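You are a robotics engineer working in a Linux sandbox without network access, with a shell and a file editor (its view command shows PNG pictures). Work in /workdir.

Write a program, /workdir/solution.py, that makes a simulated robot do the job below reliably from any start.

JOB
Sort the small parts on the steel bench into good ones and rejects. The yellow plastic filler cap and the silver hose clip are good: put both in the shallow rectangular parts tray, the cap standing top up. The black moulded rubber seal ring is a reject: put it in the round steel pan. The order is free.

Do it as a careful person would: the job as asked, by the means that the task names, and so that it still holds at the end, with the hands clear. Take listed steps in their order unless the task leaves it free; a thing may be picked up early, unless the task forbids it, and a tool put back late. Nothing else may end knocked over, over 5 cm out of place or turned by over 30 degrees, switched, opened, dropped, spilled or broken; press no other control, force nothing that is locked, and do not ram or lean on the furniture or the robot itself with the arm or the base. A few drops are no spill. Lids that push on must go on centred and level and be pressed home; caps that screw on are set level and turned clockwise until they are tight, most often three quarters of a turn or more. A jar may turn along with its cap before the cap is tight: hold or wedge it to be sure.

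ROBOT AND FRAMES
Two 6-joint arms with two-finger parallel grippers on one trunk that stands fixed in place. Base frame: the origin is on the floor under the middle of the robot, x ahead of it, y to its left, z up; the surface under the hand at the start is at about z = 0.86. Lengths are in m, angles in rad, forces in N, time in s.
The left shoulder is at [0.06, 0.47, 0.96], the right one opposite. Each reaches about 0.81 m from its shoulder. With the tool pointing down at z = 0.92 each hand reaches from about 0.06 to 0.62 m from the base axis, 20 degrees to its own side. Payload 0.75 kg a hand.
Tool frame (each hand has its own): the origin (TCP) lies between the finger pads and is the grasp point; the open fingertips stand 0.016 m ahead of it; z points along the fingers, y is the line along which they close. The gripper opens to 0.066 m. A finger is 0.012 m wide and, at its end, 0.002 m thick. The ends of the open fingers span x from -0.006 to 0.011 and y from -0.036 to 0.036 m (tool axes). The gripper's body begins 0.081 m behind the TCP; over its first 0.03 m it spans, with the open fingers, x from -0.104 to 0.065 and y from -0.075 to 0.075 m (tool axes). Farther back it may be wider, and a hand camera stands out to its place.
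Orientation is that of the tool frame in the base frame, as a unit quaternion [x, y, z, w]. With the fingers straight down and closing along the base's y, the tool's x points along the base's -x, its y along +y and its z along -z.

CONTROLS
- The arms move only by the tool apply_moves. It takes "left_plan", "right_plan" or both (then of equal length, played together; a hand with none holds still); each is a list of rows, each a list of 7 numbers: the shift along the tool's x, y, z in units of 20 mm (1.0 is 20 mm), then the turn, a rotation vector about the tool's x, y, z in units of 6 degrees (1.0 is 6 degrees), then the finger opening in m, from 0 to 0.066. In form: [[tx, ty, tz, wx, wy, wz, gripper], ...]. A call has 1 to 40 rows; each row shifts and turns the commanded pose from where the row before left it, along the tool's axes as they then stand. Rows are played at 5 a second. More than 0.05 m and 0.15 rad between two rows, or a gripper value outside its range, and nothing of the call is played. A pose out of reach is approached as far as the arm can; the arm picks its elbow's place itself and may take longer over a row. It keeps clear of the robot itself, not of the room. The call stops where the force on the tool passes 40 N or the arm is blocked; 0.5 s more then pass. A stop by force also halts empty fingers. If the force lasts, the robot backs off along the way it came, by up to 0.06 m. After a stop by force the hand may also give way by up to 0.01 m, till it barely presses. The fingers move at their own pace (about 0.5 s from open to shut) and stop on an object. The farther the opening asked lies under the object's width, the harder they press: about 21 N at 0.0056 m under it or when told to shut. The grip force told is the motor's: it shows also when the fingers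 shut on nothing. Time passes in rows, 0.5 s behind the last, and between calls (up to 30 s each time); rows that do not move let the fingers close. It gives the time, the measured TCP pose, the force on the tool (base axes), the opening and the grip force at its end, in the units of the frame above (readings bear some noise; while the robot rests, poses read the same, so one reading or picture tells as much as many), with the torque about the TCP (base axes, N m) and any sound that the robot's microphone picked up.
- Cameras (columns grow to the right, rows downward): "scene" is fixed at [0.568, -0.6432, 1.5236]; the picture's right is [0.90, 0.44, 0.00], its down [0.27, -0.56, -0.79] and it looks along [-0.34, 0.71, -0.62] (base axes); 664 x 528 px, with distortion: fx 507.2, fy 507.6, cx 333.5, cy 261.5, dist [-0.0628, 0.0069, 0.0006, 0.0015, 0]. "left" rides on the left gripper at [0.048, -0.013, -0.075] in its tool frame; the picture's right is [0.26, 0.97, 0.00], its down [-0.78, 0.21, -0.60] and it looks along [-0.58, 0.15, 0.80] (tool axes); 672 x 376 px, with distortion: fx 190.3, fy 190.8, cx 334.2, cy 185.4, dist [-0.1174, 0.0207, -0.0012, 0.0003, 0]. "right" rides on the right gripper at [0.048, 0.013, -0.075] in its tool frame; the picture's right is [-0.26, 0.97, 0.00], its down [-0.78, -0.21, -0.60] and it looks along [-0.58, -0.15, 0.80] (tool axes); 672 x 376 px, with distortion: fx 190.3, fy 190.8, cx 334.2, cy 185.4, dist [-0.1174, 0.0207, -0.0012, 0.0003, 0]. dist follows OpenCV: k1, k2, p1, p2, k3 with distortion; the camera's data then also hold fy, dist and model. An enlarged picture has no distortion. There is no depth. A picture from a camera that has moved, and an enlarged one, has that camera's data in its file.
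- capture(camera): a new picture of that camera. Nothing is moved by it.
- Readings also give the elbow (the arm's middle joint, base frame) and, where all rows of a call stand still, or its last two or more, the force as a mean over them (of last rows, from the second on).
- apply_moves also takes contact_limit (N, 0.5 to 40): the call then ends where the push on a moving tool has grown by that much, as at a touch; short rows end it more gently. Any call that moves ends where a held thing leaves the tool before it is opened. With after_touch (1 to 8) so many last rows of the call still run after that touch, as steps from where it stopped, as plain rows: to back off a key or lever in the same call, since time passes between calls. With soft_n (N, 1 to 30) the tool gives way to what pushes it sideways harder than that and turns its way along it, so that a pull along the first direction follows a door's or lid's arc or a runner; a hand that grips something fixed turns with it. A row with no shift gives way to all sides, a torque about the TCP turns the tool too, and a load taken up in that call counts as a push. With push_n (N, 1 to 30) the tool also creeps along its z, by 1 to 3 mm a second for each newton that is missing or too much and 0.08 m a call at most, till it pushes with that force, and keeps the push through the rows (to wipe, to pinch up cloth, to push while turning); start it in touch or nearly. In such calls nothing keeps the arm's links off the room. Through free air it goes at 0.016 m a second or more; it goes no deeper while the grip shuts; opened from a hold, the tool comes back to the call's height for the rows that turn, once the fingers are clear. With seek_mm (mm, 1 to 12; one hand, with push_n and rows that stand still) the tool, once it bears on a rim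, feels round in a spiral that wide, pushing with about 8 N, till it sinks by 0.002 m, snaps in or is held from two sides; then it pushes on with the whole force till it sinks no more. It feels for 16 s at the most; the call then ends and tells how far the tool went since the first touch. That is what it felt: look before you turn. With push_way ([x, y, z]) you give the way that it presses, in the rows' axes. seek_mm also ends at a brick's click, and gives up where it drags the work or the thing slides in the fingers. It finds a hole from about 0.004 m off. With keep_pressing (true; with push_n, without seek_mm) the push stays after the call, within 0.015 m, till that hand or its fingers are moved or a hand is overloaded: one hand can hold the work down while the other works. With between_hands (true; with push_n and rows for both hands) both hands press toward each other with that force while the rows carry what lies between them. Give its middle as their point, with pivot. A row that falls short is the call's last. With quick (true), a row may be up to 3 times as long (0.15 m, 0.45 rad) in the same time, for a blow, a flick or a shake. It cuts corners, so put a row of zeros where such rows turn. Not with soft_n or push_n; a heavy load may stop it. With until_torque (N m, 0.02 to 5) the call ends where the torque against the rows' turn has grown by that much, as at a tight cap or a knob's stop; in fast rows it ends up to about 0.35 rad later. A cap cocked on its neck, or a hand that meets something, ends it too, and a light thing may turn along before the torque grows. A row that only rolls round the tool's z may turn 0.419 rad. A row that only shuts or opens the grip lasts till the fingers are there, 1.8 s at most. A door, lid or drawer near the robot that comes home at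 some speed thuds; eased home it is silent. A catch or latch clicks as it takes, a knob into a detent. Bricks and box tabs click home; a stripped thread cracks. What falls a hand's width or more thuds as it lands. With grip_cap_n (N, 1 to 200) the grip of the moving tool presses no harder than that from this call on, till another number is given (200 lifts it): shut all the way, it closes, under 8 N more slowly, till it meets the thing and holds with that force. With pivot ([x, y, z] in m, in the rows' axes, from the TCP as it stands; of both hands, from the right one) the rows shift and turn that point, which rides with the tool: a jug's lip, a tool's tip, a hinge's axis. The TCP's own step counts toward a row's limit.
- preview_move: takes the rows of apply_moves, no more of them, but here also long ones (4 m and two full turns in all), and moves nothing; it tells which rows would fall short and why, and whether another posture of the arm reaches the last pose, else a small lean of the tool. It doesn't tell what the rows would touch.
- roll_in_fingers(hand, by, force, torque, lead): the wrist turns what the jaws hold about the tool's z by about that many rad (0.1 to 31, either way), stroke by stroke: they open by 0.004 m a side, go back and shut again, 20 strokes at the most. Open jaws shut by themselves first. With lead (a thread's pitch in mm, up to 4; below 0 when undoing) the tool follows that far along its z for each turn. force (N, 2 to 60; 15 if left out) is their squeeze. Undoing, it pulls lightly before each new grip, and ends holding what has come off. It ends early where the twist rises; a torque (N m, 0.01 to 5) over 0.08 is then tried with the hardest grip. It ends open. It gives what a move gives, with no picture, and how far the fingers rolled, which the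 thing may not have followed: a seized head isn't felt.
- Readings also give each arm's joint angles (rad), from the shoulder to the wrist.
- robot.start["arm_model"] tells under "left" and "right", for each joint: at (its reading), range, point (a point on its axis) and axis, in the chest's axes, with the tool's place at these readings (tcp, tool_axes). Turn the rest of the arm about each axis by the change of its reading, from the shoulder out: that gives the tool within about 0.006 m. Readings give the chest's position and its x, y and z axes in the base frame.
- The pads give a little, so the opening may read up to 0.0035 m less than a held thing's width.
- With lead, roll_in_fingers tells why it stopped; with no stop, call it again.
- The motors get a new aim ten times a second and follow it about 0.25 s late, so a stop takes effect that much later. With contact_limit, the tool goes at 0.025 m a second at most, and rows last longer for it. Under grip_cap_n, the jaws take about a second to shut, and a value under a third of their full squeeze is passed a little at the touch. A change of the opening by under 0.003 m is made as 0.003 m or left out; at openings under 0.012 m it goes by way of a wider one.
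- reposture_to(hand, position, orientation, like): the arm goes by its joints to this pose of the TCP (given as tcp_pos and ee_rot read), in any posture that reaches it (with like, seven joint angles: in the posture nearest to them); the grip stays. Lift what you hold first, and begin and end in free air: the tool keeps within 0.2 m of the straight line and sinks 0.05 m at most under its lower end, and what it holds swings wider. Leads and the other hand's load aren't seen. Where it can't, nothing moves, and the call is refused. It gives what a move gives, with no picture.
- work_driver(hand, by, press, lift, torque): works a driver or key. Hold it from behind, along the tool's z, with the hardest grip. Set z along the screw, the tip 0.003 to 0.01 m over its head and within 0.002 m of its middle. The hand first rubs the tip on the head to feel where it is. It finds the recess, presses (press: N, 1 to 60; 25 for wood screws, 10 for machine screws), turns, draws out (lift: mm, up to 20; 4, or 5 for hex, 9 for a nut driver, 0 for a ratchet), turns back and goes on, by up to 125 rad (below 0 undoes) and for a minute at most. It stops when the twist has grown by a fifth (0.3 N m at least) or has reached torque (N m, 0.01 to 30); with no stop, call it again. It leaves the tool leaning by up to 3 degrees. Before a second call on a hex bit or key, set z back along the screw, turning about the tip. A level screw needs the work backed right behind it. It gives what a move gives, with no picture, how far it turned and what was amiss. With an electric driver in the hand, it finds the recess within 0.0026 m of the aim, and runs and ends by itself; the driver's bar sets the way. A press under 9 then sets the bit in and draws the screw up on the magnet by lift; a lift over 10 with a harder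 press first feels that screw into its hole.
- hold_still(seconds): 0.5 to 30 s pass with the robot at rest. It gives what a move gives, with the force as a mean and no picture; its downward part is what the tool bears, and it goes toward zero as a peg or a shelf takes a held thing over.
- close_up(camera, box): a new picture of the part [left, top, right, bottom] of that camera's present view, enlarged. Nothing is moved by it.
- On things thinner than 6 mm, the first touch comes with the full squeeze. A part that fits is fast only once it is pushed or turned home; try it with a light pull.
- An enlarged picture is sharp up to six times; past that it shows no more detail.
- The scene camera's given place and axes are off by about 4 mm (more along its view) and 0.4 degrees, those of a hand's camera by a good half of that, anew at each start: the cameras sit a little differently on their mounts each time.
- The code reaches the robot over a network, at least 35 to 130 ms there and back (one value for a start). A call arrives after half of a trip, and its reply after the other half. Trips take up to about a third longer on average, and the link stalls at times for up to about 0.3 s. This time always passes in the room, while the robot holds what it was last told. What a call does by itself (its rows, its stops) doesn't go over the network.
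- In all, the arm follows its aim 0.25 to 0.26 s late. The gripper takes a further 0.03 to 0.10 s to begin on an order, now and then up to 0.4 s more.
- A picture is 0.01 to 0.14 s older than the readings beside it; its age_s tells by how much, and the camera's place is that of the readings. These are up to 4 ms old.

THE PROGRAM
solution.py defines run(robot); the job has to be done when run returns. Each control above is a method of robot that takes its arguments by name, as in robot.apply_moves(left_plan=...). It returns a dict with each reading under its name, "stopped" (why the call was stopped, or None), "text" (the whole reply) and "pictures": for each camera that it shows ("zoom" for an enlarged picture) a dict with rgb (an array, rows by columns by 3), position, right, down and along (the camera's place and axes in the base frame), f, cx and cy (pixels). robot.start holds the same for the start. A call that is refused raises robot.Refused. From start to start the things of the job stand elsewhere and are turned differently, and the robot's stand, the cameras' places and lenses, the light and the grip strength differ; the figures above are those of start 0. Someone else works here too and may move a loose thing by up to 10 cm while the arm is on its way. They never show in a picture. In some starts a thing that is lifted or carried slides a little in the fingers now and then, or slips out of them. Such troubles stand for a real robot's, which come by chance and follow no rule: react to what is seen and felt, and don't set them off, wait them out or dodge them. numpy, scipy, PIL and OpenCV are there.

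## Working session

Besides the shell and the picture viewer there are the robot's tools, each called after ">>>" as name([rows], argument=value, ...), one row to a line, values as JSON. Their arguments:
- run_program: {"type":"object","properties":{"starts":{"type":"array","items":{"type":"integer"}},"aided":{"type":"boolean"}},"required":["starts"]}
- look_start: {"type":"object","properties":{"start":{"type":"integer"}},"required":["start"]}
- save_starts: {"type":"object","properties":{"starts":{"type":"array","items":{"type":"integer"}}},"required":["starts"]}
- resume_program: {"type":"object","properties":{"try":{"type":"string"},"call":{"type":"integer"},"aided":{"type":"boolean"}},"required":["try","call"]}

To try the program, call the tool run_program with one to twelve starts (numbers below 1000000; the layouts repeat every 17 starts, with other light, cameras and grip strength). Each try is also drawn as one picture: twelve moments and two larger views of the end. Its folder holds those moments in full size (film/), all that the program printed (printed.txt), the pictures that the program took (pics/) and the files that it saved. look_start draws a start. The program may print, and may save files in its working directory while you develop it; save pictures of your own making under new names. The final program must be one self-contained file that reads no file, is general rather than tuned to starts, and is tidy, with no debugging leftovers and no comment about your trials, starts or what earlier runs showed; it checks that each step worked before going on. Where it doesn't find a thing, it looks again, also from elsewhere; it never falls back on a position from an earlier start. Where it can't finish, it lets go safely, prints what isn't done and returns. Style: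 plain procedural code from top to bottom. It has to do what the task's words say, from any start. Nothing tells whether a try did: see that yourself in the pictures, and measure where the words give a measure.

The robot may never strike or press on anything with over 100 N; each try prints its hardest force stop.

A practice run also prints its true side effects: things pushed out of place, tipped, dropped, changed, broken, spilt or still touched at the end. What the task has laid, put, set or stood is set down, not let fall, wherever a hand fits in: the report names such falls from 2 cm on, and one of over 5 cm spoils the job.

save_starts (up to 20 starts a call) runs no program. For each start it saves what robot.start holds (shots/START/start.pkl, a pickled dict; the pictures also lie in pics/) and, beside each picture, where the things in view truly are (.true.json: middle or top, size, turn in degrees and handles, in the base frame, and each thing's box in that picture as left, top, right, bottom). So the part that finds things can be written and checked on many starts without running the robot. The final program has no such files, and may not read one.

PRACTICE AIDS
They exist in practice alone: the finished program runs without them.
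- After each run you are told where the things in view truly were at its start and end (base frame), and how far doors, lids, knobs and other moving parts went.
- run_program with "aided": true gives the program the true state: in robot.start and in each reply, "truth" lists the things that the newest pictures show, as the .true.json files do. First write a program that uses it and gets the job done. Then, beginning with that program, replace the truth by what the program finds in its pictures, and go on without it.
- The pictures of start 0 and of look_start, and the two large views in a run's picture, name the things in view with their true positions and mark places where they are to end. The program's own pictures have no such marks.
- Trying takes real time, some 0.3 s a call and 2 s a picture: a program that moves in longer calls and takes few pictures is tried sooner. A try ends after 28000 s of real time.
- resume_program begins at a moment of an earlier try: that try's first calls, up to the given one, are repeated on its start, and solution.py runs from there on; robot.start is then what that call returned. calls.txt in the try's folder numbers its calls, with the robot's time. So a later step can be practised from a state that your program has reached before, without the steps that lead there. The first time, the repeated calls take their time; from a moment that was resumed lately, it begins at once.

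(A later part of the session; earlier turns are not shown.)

```bash
cd /workdir; cat dev/p1_head.py dev/p3_plan.py
```

```text
"""Sorts the filler cap and the hose clip into the parts tray and the seal ring into the pan.

A thing is kept as [x, y, z, yaw, tilt] in the base frame: z is the surface under it, and a tilted part's
axis leans toward its yaw. A stance of a hand is [x, y, z, yaw, lean]. The scene camera finds the things;
the hand's own camera then takes out the arm's error.
"""
import cv2
import numpy as np
from scipy.spatial.transform import Rotation

BENCH = 0.86
WHOLE_BENCH = np.array([0.47, 0.06, BENCH]), (0.28, 0.54)
BENCH_FRONT = np.array([0.38, 0.04, BENCH]), (0.21, 0.52)
SHOULDER = {"left": np.array([0.06, 0.47, 0.96]), "right": np.array([0.06, -0.47, 0.96])}
WRIST_TO_TCP = 0.2
ARM_REACH = 0.597
FULL_GAP = 0.066
VIEW_HEIGHT = 0.085
SEARCH_HEIGHT = 0.17
LEAST_LEAN, MOST_LEAN = np.radians([-35, 55])
ROUNDS = 18
TRIES_A_PART = 8

GOAL = {"cap": "tray", "clip": "tray", "seal": "pan"}
HALF_SIDES = {"tray": np.array([0.13, 0.08]), "sponge": np.array([0.045, 0.03])}
RADIUS = {"cap": 0.024, "clip": 0.018, "seal": 0.036, "pan": 0.076}
HEIGHT = {"cap": 0.026, "clip": 0.012, "seal": 0.010, "pan": 0.065, "tray": 0.030, "sponge": 0.032}
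WALL_HEIGHT = {"cap": 0.015, "clip": 0.012, "seal": 0.010}
HELD_GAP = {"cap": (0.038, 0.052), "clip": (0.027, 0.052), "seal": (0.004, 0.017)}
FLOOR_THICKNESS = 0.003

# Level edges of each thing, the clearest first: radius or half sides, height, where it shows (1 on the side
# that faces the camera, -1 on the far side, 0 all round) and its step from inside out (1 down, -1 up, 0 either).
EDGES = {
    "pan": [(0.0755, 0.065, 0, 0), (0.072, 0.0, 1, 0), (0.069, 0.003, -1, 0)],
    "tray": [((0.1295, 0.0795), 0.030, 0, 0), ((0.13, 0.08), 0.0, 1, 0), ((0.128, 0.078), 0.003, -1, 0),
             ((0.129, 0.079), 0.030, 1, 1), ((0.128, 0.078), 0.030, -1, -1)],
    "sponge": [((0.044, 0.029), 0.032, -1, 1), ((0.045, 0.03), 0.024, 1, 1)],
    "cap": [(0.0234, 0.0, 1, 1), (0.0234, 0.0142, -1, 1)],
    "seal": [(0.0356, 0.010, 0, 0), (0.032, 0.010, 0, -1), (0.0237, 0.0, -1, 1), (0.0237, 0.009, 1, 1),
             (0.0356, 0.0, 1, -1)],
    "clip": [(0.0172, 0.012, 0, 0), (0.0166, 0.012, -1, -1), (0.0177, 0.012, 1, 1), (0.0177, 0.0, 1, 0),
             (0.0167, 0.0, -1, 0)],
}
# The share of a thing's edges that has to show for it to count as found, and the share that leaves no doubt.
LEAST_PROOF = {"pan": 0.42, "tray": 0.42, "sponge": 0.5, "cap": 0.48, "seal": 0.54, "clip": 0.62}
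SURE_PROOF = 0.76
SEARCH_PROOF = 0.58
UNMOVED_PROOF = 0.58
# The cap's rib and the clip's screw housing: distance from the centre, height of the axis, half length.
BARS = {"cap": (0.0, 0.021, 0.018), "clip": (0.021, 0.006, 0.011)}
RIB_PROOF = 0.25
# How a part may lie after a slip, as height and tilt: leaning, on its side, on the sponge or on the pan's rim.
ODD_WAYS = [(0.0, 0.45), (0.0, 0.8), (0.0, 1.17), (0.0, np.pi / 2), (HEIGHT["sponge"], 0.0), (HEIGHT["pan"], 0.0)]


# ---------------------------------------------------------------- geometry

def heading(yaw):
    return np.array([np.cos(yaw), np.sin(yaw), 0.0])


def wrap(angle):
    return (angle + np.pi) % (2 * np.pi) - np.pi


def circle(count):
    return np.array([heading(a) for a in np.linspace(0, 2 * np.pi, count, endpoint=False)])


def unit(vectors):
    return vectors / np.linalg.norm(vectors, axis=-1, keepdims=True)


def shifted(things, shift):
    return {name: thing + [*shift, 0, 0] for name, thing in things.items()}


def without(things, name):
    return {other: thing for other, thing in things.items() if other != name}


def lift(name, tilt):
    """How much higher the middle of a tilted part lies than that of a level one."""
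    if not tilt:
        return 0.0
    half = WALL_HEIGHT[name] / 2
    return max(RADIUS[name] * np.sin(tilt) + half * abs(np.cos(tilt)), (half - HEIGHT[name]) * np.cos(tilt)) - half


def middle_and_axes(name, thing):
    middle = thing[:3] + [0, 0, WALL_HEIGHT.get(name, 0) / 2 + lift(name, thing[4])]
    return middle, Rotation.from_euler("ZY", thing[3:5]).as_matrix()


def outside_by(name, thing, points):
    """Horizontal distance of points from a thing's outline, negative inside."""
    c, s = np.cos(thing[3]), np.sin(thing[3])
    local = (np.asarray(points)[..., :2] - thing[:2]) @ np.array([[c, -s], [s, c]])
    if name in HALF_SIDES:
        return (np.abs(local) - HALF_SIDES[name]).max(-1)
    distance = np.linalg.norm(local, axis=-1) - RADIUS[name]
    if name == "clip":
        distance = np.minimum(distance, (np.abs(local - [0.023, 0]) - [0.005, 0.011]).max(-1))
    return distance


def perched(thing):
    return thing[2] > BENCH + 0.02


def lies_in(things, name, vessel):
    if name not in things or vessel not in things or perched(things[name]):
        return False
    return outside_by(vessel, things[vessel], things[name]) < 0.008 - RADIUS[name]


def clearance(points, things):
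    """The least room between each set of points and the things."""
    room = np.full(points.shape[:-2], 1.0)
    for name, thing in things.items():
        aside = outside_by(name, thing, points)
        if name in GOAL.values():
            aside = np.abs(aside + 0.002) - 0.002
        above = points[..., 2] - thing[2] - HEIGHT[name] - 2 * lift(name, thing[4])
        room = np.minimum(room, np.maximum(aside, above).min(-1))
    return room


def tool_axes(yaw, lean):
    """The tool pointing down and leaning forward, with its camera's side turned away from the heading."""
    return Rotation.from_euler("ZY", [yaw, -lean]).as_matrix() @ np.diag([-1.0, 1.0, -1.0])


def azimuth(hand, point):
    return np.arctan2(point[1] - SHOULDER[hand][1], point[0] - SHOULDER[hand][0])


def stretch(hand, tcp, axes):
    return np.linalg.norm(tcp - WRIST_TO_TCP * axes[:, 2] - SHOULDER[hand], axis=-1)


def gripper_points(gap):
    """Points on the fingers and on the front of the gripper's body, in tool axes."""
    points = [(x, y, -0.081) for x in (-0.03, 0.04) for y in np.linspace(-0.075, 0.075, 9)]
    points += [(x, y, -0.078) for x in (-0.104, -0.07, 0.052, 0.065) for y in (-0.025, 0, 0.025)]
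    for back in np.linspace(0, 0.09, 16):
        near, far = np.interp(back, [0, 0.066], [0.011, 0.034]), np.interp(back, [0, 0.066], [-0.004, -0.018])
        thickness = np.interp(back, [0, 0.046], [0.003, 0.022])
        points += [(x, side * (gap / 2 + thickness), 0.016 - back) for x in (near, far) for side in (1, -1)]
    return np.array(points)


def jaw_points(gap):
    """Points that the fingertips sweep as they shut, in tool axes."""
    return np.array([(x, y, 0.016) for x in (-0.004, 0.011) for y in np.linspace(-gap / 2, gap / 2, 24)])


def tcp_for(grip, place, axes):
    """Where the TCP is when the pads hold the part by its wall and the fingertips reach down to the wall's foot."""
    tip_depth = max(-axes[2] @ [x, 0, 0.016] for x in (0.0, 0.009))
    pad = axes @ [0.004, grip["shift"], 0]
    pad += axes[:, 2] * (WALL_HEIGHT[grip["name"]] / 2 - tip_depth - pad[2]) / axes[2, 2]
    return place + [-pad[0], -pad[1], tip_depth + lift(grip["name"], grip["tilt"])]


def stance_for(grip, place, yaw):
    return np.array([*tcp_for(grip, place[:3], tool_axes(yaw, grip["lean"])), yaw, grip["lean"]])


def at_release(grip):
    """The grip after the hand has swung to take tilt out of the part."""
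    return dict(grip, lean=grip["lean"] + grip["swing"], tilt=grip["tilt"] - abs(grip["swing"]))


def raised(stance, height, back=0.0):
    return stance + [*([0, 0, height] - back * heading(stance[3])), 0, 0]


def drawn_back(stance, height):
    return raised(stance, height, height * np.tan(stance[4]))


def aimed_at(hand, place, back, aside):
    """A stance within reach, at least so far back from a place and to its side, whose fingers point at it."""
    outward = azimuth(hand, place)
    for back in np.arange(back, 0.4, 0.01):
        lean = np.arctan(np.hypot(back, aside) / SEARCH_HEIGHT)
        stance = drawn_back(np.array([*place, outward + np.arctan2(aside, back), lean]), SEARCH_HEIGHT)
        if stretch(hand, stance[:3], tool_axes(*stance[3:])) < ARM_REACH - 0.01:
            break
    return stance


# ---------------------------------------------------------------- planning

def grips(name, part, yaw):
    """The ways to hold a part at this yaw: shift of its centre along the tool's y, gripped width, cost."""
    if name == "seal":
        return [(0.030, 0.012, 0.0), (-0.030, 0.012, 0.0)]
    if name == "cap" or part[4]:
        return [(0.0, 0.046, 0.0)]
    across = np.sin(part[3] - yaw)
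    if abs(across) < 0.5:
        return [(0.0, 0.035, 2 * across ** 2)]
    if abs(across) > 0.97:
        return [(-0.005 * np.sign(across), 0.046, 2.0)]
    return []


def righting(name, part, yaw, lean):
    """The change of lean that leaves a tilted part nearly level, else on its side, else as it is, and its cost."""
    tilt = part[4]
    if not tilt:
        return 0.0, 0.0
    way = np.copysign(1, -lean if tilt == np.pi else np.cos(yaw - part[3]))
    edge_on = 8 * max(1 - abs(np.cos(tilt + way * (lean + 0.3))) / 0.3, 0)
    slant = edge_on + (12 * (tilt + way * lean) ** 2 if name == "seal" else 0.0)
    for left, cost in ((0.2, 0), (0.5, 1), (0.8, 4), (1.58, 15)):
        if left < tilt and LEAST_LEAN <= lean + way * (tilt - left) <= MOST_LEAN:
            return way * (tilt - left), cost + slant
    return 0.0, 40 + slant


def crowding(room, wanted):
    return 3 * np.clip(1 - room / wanted, 0, None) ** 2 + 1e4 * np.clip(0.002 - room, 0, None)


def strain(hand, tcp, axes, rise):
    reach = stretch(hand, tcp + [0, 0, rise], axes)
    return np.where(reach < ARM_REACH, np.clip((reach - 0.55) / 0.035, 0, None) ** 2, np.inf)


def best_grips(name, things, hand, lean, failed):
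    """For this hand and lean, the best yaw for each way to hold the part; a tilted one goes by its level diameter."""
    part, others = things[name], without(things, name)
    vessels = {vessel: things[vessel] for vessel in GOAL.values() if vessel in things}
    turns = np.radians(np.arange(-100, 101, 10))
    if 0 < part[4] < np.pi:
        turns = wrap(part[3] - azimuth(hand, part) + np.array([0, np.pi]))
    best = {}
    for turn in turns[np.abs(turns) < 2]:
        yaw = azimuth(hand, part) + turn
        axes = tool_axes(yaw, lean)
        swing, swing_cost = righting(name, part, yaw, lean)
        for shift, width, cost in grips(name, part, yaw):
            gap = min(width + 0.021, FULL_GAP)
            grip = dict(name=name, hand=hand, yaw=yaw, lean=lean, tilt=part[4], swing=swing, shift=shift, width=width, gap=gap)
            tcp = tcp_for(grip, part[:3], axes)
            if clearance(tcp + jaw_points(gap) @ axes.T, vessels) < 0:
                continue
            room = clearance(tcp + np.vstack([gripper_points(gap), jaw_points(gap)]) @ axes.T, others)
            cost += swing_cost + 4 * lean ** 2 + 0.25 * turn ** 2 + crowding(room, 0.02) + strain(hand, tcp, axes, 0.06)
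            cost += sum(old["name"] == name and old["hand"] == hand and abs(old["yaw"] - yaw) < 0.4 for old in failed)
            if cost < best.get(shift, {"cost": np.inf})["cost"]:
                best[shift] = dict(grip, cost=cost)
    return list(best.values())


def bench_spots(things):
    """Places that are surely on the bench, as they lie between the things that stand on it."""
    places = [np.array([*thing[:2], BENCH]) for thing in things.values()]
    return np.vstack([np.linspace(a, b, 9) for k, a in enumerate(places) for b in places[:k + 1]])


def spots_in(goal, things, bench):
    """The places on the bench, or a grid of places on the floor of the tray or pan."""
    if goal == "bench":
        return bench
    centre, yaw = things[goal][:3] + [0, 0, FLOOR_THICKNESS], things[goal][3]
    half = HALF_SIDES[goal] - 0.04 if goal in HALF_SIDES else (0.02, 0.02)
    along, across = np.meshgrid(*[np.arange(-h, h + 0.001, 0.01) for h in half])
    return centre + along.reshape(-1, 1) * heading(yaw) + across.reshape(-1, 1) * heading(yaw + np.pi / 2)


def place_costs(grip, goal, things, bench):
    """For each spot of the goal: the cost of setting the part down there from this grip, and the best yaw."""
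    name, hand, held = grip["name"], grip["hand"], at_release(grip)
    spots, others = spots_in(goal, things, bench), without(things, name)
    part_room = clearance(spots[:, None] + circle(16) * (0.028 if name == "clip" else RADIUS[name]), others)
    shape = gripper_points(grip["width"] + 0.012)
    costs, yaws = np.full(len(spots), np.inf), np.zeros(len(spots))
    for turn in np.radians(np.arange(-90, 91, 15)):
        yaw = azimuth(hand, spots.mean(0)) + turn
        axes = tool_axes(yaw, held["lean"])
        tcps = tcp_for(held, spots, axes)
        cost = 0.25 * turn ** 2 + strain(hand, tcps, axes, 0.02)
        able = np.isfinite(cost)
        room = np.minimum(part_room[able], clearance(tcps[able, None] + shape @ axes.T, others))
        cost[able] += crowding(room - 0.006, 0.022)
        yaws[cost < costs] = yaw
        costs = np.minimum(costs, cost)
    if goal == "bench":
        costs += crowding(part_room, 0.07) + (0 if grip["tilt"] else 300 * spots[:, 1] ** 2)
        for vessel in set(GOAL.values()) & set(things):
            costs[outside_by(vessel, things[vessel], spots) < 0] = np.inf
    return costs, yaws


def plan(name, goal, things, bench, bias, failed, leave_room):
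    """The cheapest grip that both takes the part and sets it down in the goal, or None."""
    views = {hand: shifted(things, bias[hand]) for hand in SHOULDER}
    leans = np.linspace(LEAST_LEAN, MOST_LEAN, 19) if things[name][4] else np.radians(np.arange(0, 46, 5))
    options = [grip for hand in SHOULDER for lean in leans for grip in best_grips(name, views[hand], hand, lean, failed)]
    if not options:
        return None
    costs = np.array([grip["cost"] + place_costs(grip, goal, views[grip["hand"]], bench)[0] for grip in options])
    reserve = 0.0
    if leave_room:
        spots = spots_in(goal, things, bench)
        apart = np.linalg.norm(spots[:, None] - spots, axis=-1) > 0.075
        reserve = np.minimum(np.where(apart, costs.min(0), np.inf).min(1), 100)
    option, spot = np.unravel_index((costs + reserve).argmin(), costs.shape)
    if np.isinf(costs[option, spot]):
        return None
    return dict(options[option], goal=goal, bench=bench, reserve=reserve, total=costs[option, spot])


def setbacks(name, failed):
    return sum(job["name"] == name for job in failed)


def next_job(todo, things, bench, bias, failed):
    """The plan for the easiest part; one that is tilted, or that no hand can bring all the way, goes by the bench."""
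    jobs = []
    for name in todo:
        if name not in things or GOAL[name] not in things or setbacks(name, failed) >= TRIES_A_PART:
            continue
        shared = sum(GOAL[other] == GOAL[name] for other in todo) > 1
        job = None if things[name][4] else plan(name, GOAL[name], things, bench, bias, failed, shared)
        if job is None or job["total"] > 60:
            relay = plan(name, "bench", things, bench, bias, failed, False)
            if relay and (job is None or relay["total"] + 60 < job["total"]):
                job = relay
        if job:
            jobs.append(job)
    return min(jobs, key=lambda job: (setbacks(job["name"], failed) // 3, not job["tilt"], job["total"]), default=None)


def best_place(job, things):
    """The spot in the goal and the hand's stance there, or None where it is out of reach."""
    costs, yaws = place_costs(job, job["goal"], things, job["bench"])
    index = (costs + job["reserve"]).argmin()
    if np.isinf(costs[index]):
        return None
    spot = spots_in(job["goal"], things, job["bench"])[index]
    return spot, stance_for(at_release(job), spot, yaws[index])


def carry_height(job, start, end, things):
    """How far above the two stances the part and the gripper pass clear of everything between them."""
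    ring = circle(12) * (RADIUS[job["name"]] + 0.03)
    widest = dict(job, tilt=min(job["tilt"], np.pi / 2))
    points = []
    for stance in np.linspace(start, end, 40):
        axes = tool_axes(*stance[3:])
        foot = stance[:3] - tcp_for(widest, np.zeros(3), axes)
        points += [foot + ring, stance[:3] + gripper_points(job["width"]) @ axes.T]
    points, others = np.vstack(points), without(things, job["name"])
    for height in np.arange(0.03, 0.13, 0.005):
        if clearance(points + [0, 0, height], others) > 0.024:
            break
    return height
```

```bash
cd /workdir; cat dev/p2_see.py dev/p4_move.py
```

```text
# ---------------------------------------------------------------- seeing

def project(picture, points):
    d = points - picture["position"]
    depth = np.maximum(d @ picture["along"], 0.005)
    x, y = d @ picture["right"] / depth, d @ picture["down"] / depth
    if "dist" in picture:
        k1, k2, p1, p2, k3 = picture["dist"]
        r2 = x * x + y * y
        gain = 1 + r2 * (k1 + r2 * (k2 + r2 * k3))
        x, y = x * gain + 2 * p1 * x * y + p2 * (r2 + 2 * x * x), y * gain + p1 * (r2 + 2 * y * y) + 2 * p2 * x * y
    return np.stack([picture["f"] * x + picture["cx"], picture.get("fy", picture["f"]) * y + picture["cy"]], -1)


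def pixel_size(picture, point):
    return np.linalg.norm(point - picture["position"]) / picture["f"]


def shade(picture, name, blur):
    """The picture in the one channel that shows this thing best: yellowness, greenness or brightness."""
    rgb = cv2.GaussianBlur(picture["rgb"].astype(np.float32), (0, 0), max(blur, 0.5)) + 8
    r, g, b = rgb.transpose(2, 0, 1)
    if name == "cap":
        return 2 * (np.minimum(r, 1.15 * g) - b) / rgb.max(2)
    if name == "sponge":
        return 2 * (g - np.maximum(r, b)) / rgb.max(2)
    return np.log(rgb.mean(2))


def sample(picture, image, points):
    """The image's values at a two-dimensional array of points, NaN outside the picture."""
    uv = np.clip(project(picture, points), -9, 9999).astype(np.float32)
    return cv2.remap(image, uv[..., 0], uv[..., 1], cv2.INTER_LINEAR, borderValue=np.nan)


def edge_points(size, height):
    """Points round a circle or rectangle and their outward normals."""
    if np.isscalar(size):
        return size * circle(72) + [0, 0, height], circle(72)
    points, normals = [], []
    for k in range(4):
        out, half = size[k % 2], size[1 - k % 2] - 0.006
        for s in np.linspace(-half, half, int(half / 0.003)):
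            normals.append(heading(k * np.pi / 2))
            points.append(out * normals[-1] + s * heading((k + 1) * np.pi / 2) + [0, 0, height])
    return np.array(points), np.array(normals)


def outline(picture, name, middle, axes):
    """For each edge of the thing: the points of it that the camera sees, and their tangents."""
    facing = np.copysign(1, axes[:, 2] @ (picture["position"] - middle))
    edges = []
    for size, height, side, _ in EDGES[name]:
        points, normals = (v @ axes.T for v in edge_points(size, facing * (height - WALL_HEIGHT.get(name, 0) / 2)))
        shown = side * np.sum(normals * (picture["position"] - middle - points), 1) >= 0
        edges.append((middle + points[shown], np.cross(facing * axes[:, 2], normals[shown])))
    return edges


def lies_at(name, tilt):
    """The (yaw, tilt) pairs in which the thing's edges look different at this tilt."""
    yaws = np.arange(0, 180, 3) if name in HALF_SIDES else np.arange(0, 360, 15) if tilt else [0]
    return [(yaw, tilt) for yaw in np.radians(yaws)]


def openness(picture, middle, axes):
    """The weight of a view of a part: little where it is seen edge-on, as any straight double edge looks like that."""
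    return min(abs(axes[:, 2] @ unit(picture["position"] - middle)), 0.6) + 0.02


def edge_scores(picture, name, lies, centre, counts, cell):
    """For each lie: how well the thing's edges match at each cell of a level grid, and the weight of this view."""
    camera, tilt = picture["position"], lies[0][1]
    pad = int((3 if tilt else 1.25) * np.max(EDGES[name][0][0]) / cell) + 2
    xs, ys = [c + cell * np.arange(-count - pad, count + pad + 1) for c, count in zip(centre, counts)]
    image = shade(picture, name, 0.5 * cell / pixel_size(picture, centre))
    levels = [centre[2] + height + lift(name, tilt) for _, height, _, _ in EDGES[name]]
    fields = []
    for level in levels:
        grid = np.stack(np.broadcast_arrays(xs[None], ys[:, None], level), -1)
        gy, gx = np.nan_to_num(np.gradient(sample(picture, image, grid)))
        field = cv2.GaussianBlur(np.dstack([gy * gy - gx * gx, -2 * gx * gy, gx * gx + gy * gy]), (0, 0), 1.0)
        fields.append([field[..., k] / (field[..., 2] + 0.025 ** 2) for k in (0, 1)])
    for lie in lies:
        middle, axes = middle_and_axes(name, np.array([*centre, *lie]))
        score = np.zeros((2 * counts[1] + 1, 2 * counts[0] + 1), np.float32)
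        for field, level, (points, tangents) in zip(fields, levels, outline(picture, name, middle, axes)):
            here, ahead = (camera + (p - camera) * (level - camera[2]) / (p[:, 2:] - camera[2]) - centre
                           for p in (points, points + 0.0001 * tangents))
            cells = np.clip(np.round(here[:, :2] / cell).astype(int) + pad, 0, 2 * pad)
            for (col, row), angle in zip(cells, 2 * np.arctan2(*(ahead - here).T[1::-1])):
                window = slice(row, row + score.shape[0]), slice(col, col + score.shape[1])
                cv2.scaleAdd(field[0][window], np.cos(angle), score, score)
                cv2.scaleAdd(field[1][window], np.sin(angle), score, score)
        yield score, openness(picture, middle, axes)


def candidates(pictures, name, lies, centre, half, count, apart):
    """[x, y, z, yaw, tilt, score] where the thing matches best in a window; several views may differ a little."""
    finest, slack = (0.0006, 1) if len(pictures) == 1 else (0.0012, 13)
    cell = max(np.max(EDGES[name][0][0]) / 45, 0.5 * pixel_size(pictures[0], centre), finest)
    counts = [int(h / cell) for h in half]
    xs, ys = [c + cell * np.arange(-count, count + 1) for c, count in zip(centre, counts)]
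    best, best_lie = np.full((len(ys), len(xs)), -np.inf), np.zeros((len(ys), len(xs), 2))
    for lie, *views in zip(lies, *(edge_scores(picture, name, lies, centre, counts, cell) for picture in pictures)):
        score = sum(weight * cv2.dilate(one, np.ones((slack, slack), np.uint8)) for one, weight in views)
        score /= max(sum(weight for _, weight in views), 0.3 * len(views))
        best_lie[score > best] = lie
        best = np.maximum(best, score)
    found = []
    for _ in range(count):
        row, col = np.unravel_index(best.argmax(), best.shape)
        found.append(np.array([xs[col], ys[row], centre[2], *best_lie[row, col], best[row, col]]))
        best[np.hypot(xs[None] - xs[col], ys[:, None] - ys[row]) < apart] = -np.inf
    return found


def edge_strength(picture, image, points, normals, offsets, width, sign):
    """For each point and each offset along its normal: how strong an edge or bright line crosses there."""
    def at(distance):
        return sample(picture, image, points[:, None] + normals[:, None] * (offsets + distance)[None, :, None])
    step = at(-width) - at(width)
    if sign:
        return np.nan_to_num(sign * step)
    return np.nan_to_num(np.maximum(np.abs(step), 2 * (at(0) - np.maximum(at(2 * width), at(-2 * width)))))


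def thing_from(name, middle, axes):
    """A thing's entry; a slant within the hand camera's own error counts as level."""
    up = axes[:, 2] * (1 if name == "cap" else np.copysign(1, axes[2, 2]))
    if abs(up[2]) > np.cos(0.25) or name not in GOAL:
        yaw, tilt = np.arctan2(axes[1, 0], axes[0, 0]), 0.0 if up[2] > 0 else np.pi
    else:
        yaw, tilt = np.arctan2(up[1], up[0]), np.arccos(up[2])
    return np.array([*middle[:2], middle[2] - WALL_HEIGHT.get(name, 0) / 2 - lift(name, tilt), yaw, tilt])


def yellow_inside(picture, image, middle, axes):
    """From 0 to 1: whether the inside of the cap's outline has the cap's colour rather than that of brass."""
    disc = np.linspace(0.1, 0.8, 6)[:, None, None] * RADIUS["cap"] * circle(12)
    values = sample(picture, image, middle + disc @ axes.T)
    values = values[np.isfinite(values)]
    return np.clip((np.percentile(values, 65) - 0.4) / 0.3, 0, 1) if len(values) else 0.0


def fit(picture, name, guess, loose):
    """Draws the thing's edges onto those in the picture; if loose, its height and tilt may change too."""
    middle, axes = middle_and_axes(name, guess)
    pixel = pixel_size(picture, middle)
    width = max(0.0006, 0.9 * pixel)
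    image = shade(picture, name, 0.5 * width / pixel)
    play = 0.15 if guess[4] else 0.06
    stiffness = np.diag(np.array([0.01, 0.01, *([0.008, play, play] if loose else [1e-5] * 3), 0.1]) ** -2)
    total = np.zeros(6)
    for span in (4, 4, 3, 3, 2, 2, 1.5, 1.5):
        offsets = np.linspace(-span, span, 25) * width
        rows, misses, weights, proofs = [], [], [], []
        for (points, along), (*_, sign) in zip(outline(picture, name, middle, axes), EDGES[name]):
            if not len(points):
                continue
            across = unit(np.cross(along, picture["position"] - points))
            strength = edge_strength(picture, image, points, across, offsets, width, sign)
            peak = strength.argmax(1)
            seen = points + across * offsets[peak, None]
            rows.append(np.hstack([across, np.cross(points - middle, across)]))
            misses.append(offsets[peak])
            weights.append(np.clip(strength.max(1) / 0.12, 0, 1) * (peak > 0) * (peak < len(offsets) - 1))
            lengthwise = np.abs(edge_strength(picture, image, seen, along, np.zeros(1), width, 1)[:, 0])
            proofs.append(np.clip((strength.max(1) - 1.5 * lengthwise) / (0.2 if sign else 0.08), 0, 1) * (weights[-1] > 0))
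        rows, misses, weights = np.vstack(rows), np.concatenate(misses), np.concatenate(weights)
        change = np.zeros(6)
        for _ in range(4):
            trust = weights / (1 + ((misses - rows @ change) / (0.3 * span * width)) ** 2) / (2 * width) ** 2
            change = np.linalg.solve(rows.T @ (rows * trust[:, None]) + stiffness, rows.T @ (trust * misses) - stiffness @ total)
        total += change
        middle += change[:3]
        axes = Rotation.from_rotvec(change[3:]).as_matrix() @ axes
    proof = (proofs[0].mean() + np.concatenate(proofs).mean()) / 2
    if name == "cap":
        proof *= yellow_inside(picture, image, middle, axes)
    return dict(thing=thing_from(name, middle, axes), middle=middle, axes=axes, picture=picture, proof=proof,
                weight=openness(picture, middle, axes))


def best_fit(picture, name, lies, centre, half, loose):
    levels = np.linspace(-0.012, 0.012, 7) if loose else [0.0]
    apart = np.max(EDGES[name][0][0]) / 8
    guesses = [guess for level in levels
               for guess in candidates([picture], name, lies, centre + [0, 0, level], (half, half), 4, apart)]
    guesses.sort(key=lambda guess: -guess[5])
    return max((fit(picture, name, guess, loose) for guess in guesses[:4]), key=lambda match: match["proof"])


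def bar_turn(name, match):
    """The turn about the part's axis at which its six-sided bar shows on the camera's side, and how clearly."""
    distance, height, half = BARS[name]
    picture, middle, axes = match["picture"], match["middle"], match["axes"]
    up = np.copysign(1, axes[:, 2] @ (picture["position"] - middle)) * axes[:, 2]
    width = max(0.0005, 0.9 * pixel_size(picture, middle))
    image = shade(picture, None, 0.5 * width / pixel_size(picture, middle))
    corners = np.radians([0, 60, 120] if distance else [0, 60, 120, 180])
    turns = np.radians(np.arange(0, 360, 3))
    scores = []
    for turn in turns:
        out, along = axes @ heading(turn), axes @ heading(turn + np.pi / 2)
        line = middle + out * distance + up * (height - WALL_HEIGHT[name] / 2) + np.linspace(-0.85, 0.85, 12)[:, None] * half * along
        points = np.vstack([line + 0.0053 * (np.cos(c) * out + np.sin(c) * up) for c in corners])
        across = unit(np.cross(along, picture["position"] - points))
        step = edge_strength(picture, image, points, across, np.linspace(-1.5, 1.5, 7) * width, width, 1)
        scores.append(np.abs(np.clip(step / 0.12, -1, 1).reshape(len(corners), 12, -1).mean(1)).max(1).mean())
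    scores = (np.roll(scores, 1) + scores + np.roll(scores, -1)) / 3
    return turns[scores.argmax()], scores.max()


def rib_along_axis(matches):
    """Whether the cap's rib is on the side that the fitted axis points to.

    Seen from the side, the rib sticks out of the body's outline; seen from the front, its edges show on the face.
    """
    facings = [match["axes"][:, 2] @ unit(match["picture"]["position"] - match["middle"]) for match in matches]
    if np.abs(facings).min() > 0.45 or abs(matches[0]["axes"][2, 2]) > 0.8:
        front = np.abs(facings).argmax()
        return (bar_turn("cap", matches[front])[1] > RIB_PROOF) == (facings[front] > 0)
    _, height, half = BARS["cap"]
    disc = np.linspace(0.1, 1, 8)[:, None, None] * half * circle(36) + [0, 0, height - WALL_HEIGHT["cap"] / 2]
    yellow = [[np.nanmean(sample(match["picture"], shade(match["picture"], "cap", 1), match["middle"] + side * disc @ match["axes"].T))
               for side in (1, -1)] for match in matches]
    trace("rib", yellow=str(np.round(np.array(yellow)@[1,-1],2)), facings=str(np.round(facings,2)))
    return np.subtract(*yellow[np.abs(facings).argmin()]) > 0


def read_off(name, matches):
    """The thing as these views of it show it, with the side of the cap's rib and the way of the clip's housing."""
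    best = max(matches, key=lambda match: match["proof"] * match["weight"])
    middle = np.average([match["middle"] for match in matches], 0, [match["proof"] ** 2 + 1e-6 for match in matches])
    axes = best["axes"]
    if name == "cap" and not rib_along_axis(matches):
        axes = axes @ np.diag([1, -1, -1])
    if name == "clip":
        axes = axes @ Rotation.from_euler("z", bar_turn(name, best)[0]).as_matrix()
    return thing_from(name, middle, axes)


def capture(robot, camera):
    return robot.capture(camera=camera)["pictures"][camera]


def enlarge(robot, camera, overview, name, centre, margin):
    """A close-up of the thing's surroundings, or the overview itself where these lie outside it."""
    ring = centre + (np.linalg.norm(EDGES[name][0][0]) + margin) * circle(12)
    uv = project(overview, np.vstack([ring, ring + [0, 0, HEIGHT[name]]]))
    corner = np.array(overview["rgb"].shape[1::-1]) - 1
    first, last = np.clip(uv.min(0), 0, corner), np.clip(uv.max(0), 0, corner)
    if (last - first).min() < 16:
        return overview
    return robot.close_up(camera=camera, box=[int(v) for v in (*first, *last)])["pictures"]["zoom"]


def find(robot, overview, name, centre, half, known):
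    """Tries the likeliest places of a window of the scene, small things in close-ups; gives the best match, or None."""
    best, lies = None, lies_at(name, 0.0)
    margin = np.max(EDGES[name][0][0]) / 4 + 0.006
    for guess in candidates([overview], name, lies, centre, half, 5 if name == "clip" else 2, margin + 0.01):
        if on_other_part(name, guess, known):
            continue
        picture = overview if name in GOAL.values() else enlarge(robot, "scene", overview, name, guess[:3], margin + 0.012)
        match = best_fit(picture, name, lies, guess[:3], margin, False)
        trace("cand", camera="scene", name=name, guess=guess, match=match)
        if match["proof"] > (best["proof"] if best else LEAST_PROOF[name]):
            best = match
        if match["proof"] > SURE_PROOF:
            break
    return best


def on_other_part(name, place, known):
    return any(outside_by(other, known[other], place) < 0 for other in known if other in GOAL and other != name)


def examine(pictures, name, centre, half):
    """The thing, lying in whatever way fits these views best, and the proof of it; lying level is the likeliest."""
    options, proofs, ranks = [], [], []
    for height, tilt in [(0.0, 0.0)] + (ODD_WAYS if name in GOAL else []):
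        for guess in candidates(pictures, name, lies_at(name, tilt), centre + [0, 0, height], (half, half), 2, 0.025):
            options.append([best_fit(picture, name, [guess[3:5]], guess[:3], 0.016, True) for picture in pictures])
            weights = np.array([match["weight"] for match in options[-1]])
            proofs.append(weights @ [match["proof"] for match in options[-1]] / max(weights.sum(), 0.9))
            ranks.append(proofs[-1] - (0.07 if height or tilt else 0.0))
    trace("examine", name=name, centre=centre, options=options, proofs=ranks)
    return read_off(name, options[np.argmax(ranks)]), proofs[np.argmax(ranks)]


def scene_place(robot, overview, name, thing):
    """The thing at the place where the scene camera shows it lying this way, else as it is."""
    picture = enlarge(robot, "scene", overview, name, thing[:3], 0.042 + lift(name, thing[4]))
    match = best_fit(picture, name, [thing[3:5]], thing[:3], 0.03, False)
    trace("look", camera="scene", name=name, guess=thing, match=match)
    return np.array([*match["middle"][:2], *thing[2:]]) if match["proof"] > LEAST_PROOF[name] else thing


def new_place(robot, vessel, thing):
    """Where the vessel stands if the scene camera shows it clearly elsewhere than where it stood, else None."""
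    overview = capture(robot, "scene")
    old = fit(overview, vessel, thing, False)
    trace("look", camera="scene", name=vessel, guess=thing, match=old)
    if old["proof"] > UNMOVED_PROOF:
        return None
    guesses = candidates([overview], vessel, lies_at(vessel, 0.0), thing[:3], (0.12, 0.12), 6, 0.015)
    new = max((fit(overview, vessel, guess, False) for guess in guesses), key=lambda match: match["proof"])
    trace("look", camera="scene", name=vessel, guess=thing, match=new)
    if new["proof"] > max(old["proof"] + 0.1, 0.35) and np.linalg.norm(new["thing"][:2] - thing[:2]) > 0.025:
        return new["thing"]
    return None


def look(robot, hand, name, expected, half, may_be_hidden=False):
    """The part as the hand's camera shows it, or None unless it lies about where and how it is expected.

    A part that a vessel's wall may hide from this camera is taken to be where the scene camera has shown it.
    """
    picture = enlarge(robot, hand, capture(robot, hand), name, expected[:3], half + lift(name, expected[4]))
    match = best_fit(picture, name, [expected[3:5]], expected[:3], half, True)
    trace("look", camera=hand, name=name, guess=expected, match=match)
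    thing = match["thing"] if expected[4] else read_off(name, [match])
    if match["proof"] > LEAST_PROOF[name] * (0.8 if expected[4] else 1) and abs(thing[4] - expected[4]) < 0.35:
        return thing
    return expected if may_be_hidden else None


# ---------------------------------------------------------------- moving

def pose_of(now, hand):
    return np.array(now[hand + "_tcp_pos"]), Rotation.from_quat(now[hand + "_ee_rot"]).as_matrix()


def stance_of(now, hand):
    tcp, axes = pose_of(now, hand)
    outward = azimuth(hand, tcp)
    yaw = outward + wrap(np.arctan2(-axes[0, 1], axes[1, 1]) - outward)
    return np.array([*tcp, yaw, np.arctan2(axes[:, 2] @ heading(yaw), -axes[2, 2])])


def gap_of(now, hand):
    return float(np.clip(now[hand + "_finger_gap"], 0, FULL_GAP))


def within_reach(hand, stance):
    """The stance, drawn toward the shoulder as far as the arm needs."""
    stance, axes = np.array(stance, float), tool_axes(*stance[3:])
    back = heading(azimuth(hand, stance[:3] - WRIST_TO_TCP * axes[:, 2]))
    for _ in range(150):
        if stretch(hand, stance[:3], axes) < ARM_REACH:
            break
        stance[:3] -= 0.002 * back
    return stance


def go(robot, now, hand, stance, gap, step):
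    """Plays the way from where the hand is read to be to the stance; false if the robot stopped it."""
    here, axes = pose_of(now, hand)
    start = stance_of(now, hand)
    count = int(np.ceil(max(np.linalg.norm(stance[:3] - here) / step, np.linalg.norm(stance[3:] - start[3:]) / 0.1, 1)))
    rows = []
    for between in np.linspace(start, stance, count + 1)[1:]:
        there, next_axes = within_reach(hand, between)[:3], tool_axes(*between[3:])
        shift, turn = axes.T @ (there - here), Rotation.from_matrix(axes.T @ next_axes).as_rotvec()
        pieces = int(max(np.linalg.norm(shift) / 0.048, np.linalg.norm(turn) / 0.145)) + 1
        rows += [[*(shift / pieces / 0.02).tolist(), *(np.degrees(turn) / pieces / 6).tolist(), float(gap)]] * pieces
        here, axes = there, next_axes
    for first in range(0, len(rows), 40):
        now.update(robot.apply_moves(**{hand + "_plan": rows[first:first + 40]}))
        if now["stopped"]:
            return False
    return True


def move(robot, now, hand, stance, gap, tolerance=0.012, step=0.025):
    """Goes to the stance and makes up for what the soft joints fall short; true if the hand got there."""
    stance = within_reach(hand, stance)
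    stops = 0
    for _ in range(5):
        stops += not go(robot, now, hand, stance, gap, step)
        off = stance_of(now, hand) - stance
        miss = np.linalg.norm(off[:3]) + 0.05 * np.linalg.norm(off[3:])
        if miss < tolerance or stops > 2:
            break
    return miss < tolerance + 0.01


def set_gap(robot, now, hand, gap):
    now.update(robot.apply_moves(**{hand + "_plan": [[0, 0, 0, 0, 0, 0, float(min(gap, FULL_GAP))]] * 3}))


def rise(robot, now, hand, level, gap):
    """Lifts the hand straight up to the level, slowly at first."""
    stance = stance_of(now, hand)
    for height, step in ((min(0.04, level - stance[2]), 0.012), (level - stance[2], 0.025)):
        if stance_of(now, hand)[2] < stance[2] + height - 0.006:
            move(robot, now, hand, raised(stance, height), gap, step=step)


def lower(robot, now, hand, stance, gap, to_touch=True):
    """Lowers the hand till it no longer follows, or else along its fingers to the stance; gives its height over that."""
    lag = 0.0
    for _ in range(36):
        here = stance_of(now, hand)
        step = 0.003 if lag else np.clip(0.6 * (here[2] - stance[2] - 0.002), 0.003, 0.03)
        line = (raised if to_touch else drawn_back)(stance, here[2] - step - stance[2])
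        aim = here + 0.7 * (within_reach(hand, line) - here)
        aim[2] = here[2] - step
        stopped = not go(robot, now, hand, aim, gap, 0.008)
        above = stance_of(now, hand)[2] - stance[2]
        sunk = here[2] - stance[2] - above
        pressing = now[hand + "_wrist_force"][2] > 16
        if stopped and (lag or gap_of(now, hand) < 0.003):
            break
        lag = lag + step - sunk if sunk < 0.3 * step and not stopped else 0.0
        if lag > (0.0045 if above < 0.006 or pressing else 0.026):
            go(robot, now, hand, raised(stance_of(now, hand), 0.8 * lag), gap, 0.008)
            break
        if above < (-0.025 if to_touch else 0.001):
            break
    return above


def park(robot, now, hand):
    """Takes the empty hand up and to its own side, out of the scene camera's view of the bench."""
    side = np.sign(SHOULDER[hand][1])
    stance = np.array([0.26, 0.53 * side, 1.12, 0.3 * side, 0.0])
    if np.linalg.norm(stance_of(now, hand)[:3] - stance[:3]) > 0.04:
        rise(robot, now, hand, 0.975, gap_of(now, hand))
        move(robot, now, hand, stance, FULL_GAP, 0.03, 0.035)
```

```bash
cd /workdir; ls; ls tries 2>/dev/null | tail -40; cat dev/t_wide.py; cat dev/rep.py; cat dev/x_slip.py; cat dev/devtail.py
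```

```text
boxerr.py
dev
fit0.py
lib0.py
mont.py
pics
runs
shots
show_truth.py
solution.py
start0
v1.py
v2.py
v3.py
v4.py
from M import *
import M,pickle,glob,sys
og=M.grips
def mk(c):
    def g(name,part,yaw):return [(s,w,c if name=='clip' and w>.04 and not part[4] else k) for s,w,k in og(name,part,yaw)]
    return g
for f in sorted(glob.glob('../runs/019*/log.pkl')+glob.glob('../runs/020*/log.pkl')):
    L=pickle.load(open(f,'rb'))
    for e in L:
        if e['tag']=='survey':th=e['things']
        if e['tag']=='job' and e['job']['name']=='clip' and e['job']['width']>.04:
            o=[]
            for c in(.7,2,4,50):
                M.grips=mk(c);j=M.plan('clip','tray',th,None,{h:np.zeros(3) for h in SHOULDER},[],False)
                o.append(f"{c}: w{j['width']} {j['hand'][0]}{np.degrees(j['lean']):.0f} turn {np.degrees(j['yaw']-azimuth(j['hand'],th['clip'])):.0f} {j['cost']:.1f}/{j['total']:.1f}")
            print(f.split('/')[2],' | '.join(o))
import sys,re,glob
for d in sorted(glob.glob(f'/workdir/runs/{sys.argv[1]}*/trace.txt')):
    o=[];tg=None
    for l in open(d):
        w=l.split()
        if l.startswith('@'):
            if w[1]=='JOB':o.append(f"\n    {w[0]} {w[2]} {w[3][0]}{w[5]} c{w[-1]}")
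            elif w[1]=='LOOK':o.append(f"{w[2][0] if w[2]=='scene' else ''}{w[4][3:]}"+('(%s)'%l.split('d=[')[1].split(']')[0].replace(' ','') if max(abs(int(x)) for x in l.split('d=[')[1].split(']')[0].split(','))>14 else ''))
            elif w[1] in('TOUCH','GRIP','SET','FAILED','NOPICK'):o.append(w[1][0]+''.join(x.split('=')[1][:5]+',' for x in w[2:])[:-1]);tg=float(w[0][1:]) if w[1]=='GRIP' else tg
            elif w[1]=='SURVEY':
                miss=[n for n in('pan','tray','cap','clip','seal') if n+'[' not in l]
                bad=[m for m in re.findall(r'(\w+)\[[^]]*\]e\[(-?\d+), (-?\d+)\]',l) if max(abs(int(m[1])),abs(int(m[2])))>22]
                if miss or bad:o.append(f"SURVEY{miss}{bad}")
            elif w[1]=='EXAMINE':o.append('ex%.2f'%max(map(float,l.split('|')[0].split()[3:])))
            elif w[1] in('FOUND','DROPPED'):o.append('\n  '+' '.join(w).replace(', ',','))
            elif w[1]=='CAND':
                if w[2]!='scene' and (not o or o[-1]!='hs'):o.append('hs')
            else:o.append(' '.join(w[1:]))
        elif 'STOP' in l:o.append(f"[{'LOST' if 'left the tool' in l else 'STOP'} t{w[0]} +{float(w[0])-(tg or 0):.0f}s z{w[5][:5]}]")
        elif 'SHORT' in l:o.append('short')
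    print(d.split('/')[3],' '.join(o))

class _Slippy:
    def __init__(s,r):
        s.r=r;s.start=r.start;s.Refused=r.Refused;s.n=0;s.at=None;s.t=0;s.gap={};s.held=False
        s.rng=np.random.default_rng(int(r.start['pictures']['scene']['rgb'].sum())%100000+int(_tm.time())%1000)
    def __getattr__(s,a):return getattr(s.r,a)
    def apply_moves(s,**k):
        key,rows=next(iter(k.items()));h=key[:-5]
        if rows[0][6]>0:s.held=False;s.at=None
        if s.at is not None and s.t+0.2*len(rows)+0.5>s.at and any(rows[0][:6]):
            i=int(np.clip((s.at-s.t)/0.2,0,len(rows)-1));g=min(s.gap[h]+0.008,0.066)
            new=[r[:6]+[0.0 if j<i else g] for j,r in enumerate(rows[:i+2])]
            o=s.r.apply_moves(**{key:new});trace('slip',at=str(o[h+'_tcp_pos']))
            o=s.r.apply_moves(**{key:[[0,0,0,0,0,0,0.0]]*3});o['stopped']='practice';s.at=None;s.n+=1
        else:
            o=s.r.apply_moves(**k)
            if rows[0][6]==0 and not any(rows[0][:6]) and not s.held:
                s.held=True
                if s.n<2 and s.rng.uniform()<0.7:s.at=o['t']+s.rng.uniform(2.5,8.0)
        s.t=o['t'];s.gap[h]=o[h+'_finger_gap'];return o
def _run(robot,_main=_run):_main(_Slippy(robot))


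import pickle as _pk,time as _tm
_T0=_tm.time()
_LOG=[];_TR=[];_S={'T':{},'raw':[],'t':0,'now':{}}
def trace(tag,**k):
    T={a:b.copy() for a,b in _S['T'].items()}
    _LOG.append(dict(tag=tag,T=T,raw=_S['raw'],t=_S['t'],now=dict(_S['now']),**{a:(dict((c,d.copy() if hasattr(d,'copy') else d) for c,d in b.items()) if isinstance(b,dict) else b) for a,b in k.items()}))
    r=lambda v:np.round(np.asarray(v)*1000).astype(int).tolist()
    if tag in('cand','look'):
        m=k['match'];n=k['name'];s=f"{k['camera']} {n} p={m['proof']:.2f} at {r(m['thing'][:3])} d={r(m['thing'][:3]-k['guess'][:3])} tilt {np.degrees(np.arccos(min(1,m['axes'][2,2]))):.0f}"
        if n in T:s+=f" true-err {r(m['thing'][:3]-T[n][:3])}"
    elif tag=='survey':s=' '.join(f"{n}{r(t[:2])}"+(f"e{r(t[:2]-T[n][:2])}" if n in T else '')+(f"y{np.degrees(wrap(t[3]-T[n][3])):.0f}" if n=='clip' and n in T else '') for n,t in k['things'].items())
    elif tag=='job':j=k['job'];s=f"{j['name']}->{j['goal']} {j['hand']} lean {np.degrees(j['lean']):.0f}{'%+.0f'%np.degrees(j['swing']) if j['tilt'] else ''} yaw {np.degrees(j['yaw']):.0f} shift {j['shift']} cost {j['cost']:.1f} total {j['total']:.1f}"
    elif tag=='examine':i=int(np.argmax(k['proofs']));s=k['name']+' '+' '.join('%.2f'%p for p in k['proofs'])+' | '+' '.join(f"{m['proof']:.2f}{r(m['thing'][:3])}y{np.degrees(m['thing'][3]):.0f}t{np.degrees(m['thing'][4]):.0f}" for m in k['options'][i])
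    elif tag=='found':t=k['thing'];s=k['name']+' '+('None' if t is None else f"{r(t[:2])}y{np.degrees(t[3]):.0f}t{np.degrees(t[4]):.0f}")+' true '+str([(x['centre'],x['tilt']) for x in _S['raw'] if NAMES.get(x['name'])==k['name'] and 'tilt' in x])
    elif tag=='shot':s=k['name']+' '+k['camera']
    else:s=' '.join(f"{a}={round(b*1000,1) if isinstance(b,float) else b}" for a,b in k.items())
    _TR.append(f"@{_S['t']} {tag.upper()} {s}")
class _Spy:
    def __init__(s,r):s.r=r;s.start=r.start;s.Refused=r.Refused;from_truth(r.start.get('truth',[]),_S['T'])
    def __getattr__(s,a):
        def f(**k):
            if _tm.time()-_T0>1500:raise RuntimeError('practice wall clock guard')
            o=getattr(s.r,a)(**k)
            if 't' in o:_S['t']=o['t']
            if a in('capture','close_up'):
                if 'truth' in o:from_truth(o['truth'],_S['T']);_S['raw']=o['truth']
                if a=='capture' and k['camera']=='scene':_LOG.append(dict(tag='capture',camera=k['camera'],pic=o['pictures'][k['camera']],T={x:y.copy() for x,y in _S['T'].items()},raw=_S['raw'],t=_S['t'],now=dict(_S['now'])))
            elif a=='apply_moves':
                _S['now']={x:y for x,y in o.items() if x.endswith(('tcp_pos','ee_rot','gap'))}
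                h='left' if 'left_plan' in k else 'right'
                _TR.append(f"    {o['t']} {h} n={len(k[h+'_plan'])} {o[h+'_tcp_pos']} gap {o[h+'_finger_gap']} F {o[h+'_wrist_force']} {'STOP '+str(o['stopped']) if o['stopped'] else ''} {'SHORT' if 'out of reach' in o['text'] else ''}")
            return o
        return f
_run=run
def run(robot):
    try:_run(_Spy(robot))
    finally:
        _pk.dump(_LOG,open('log.pkl','wb'));open('trace.txt','w').write('\n'.join(_TR)+'\n')
```

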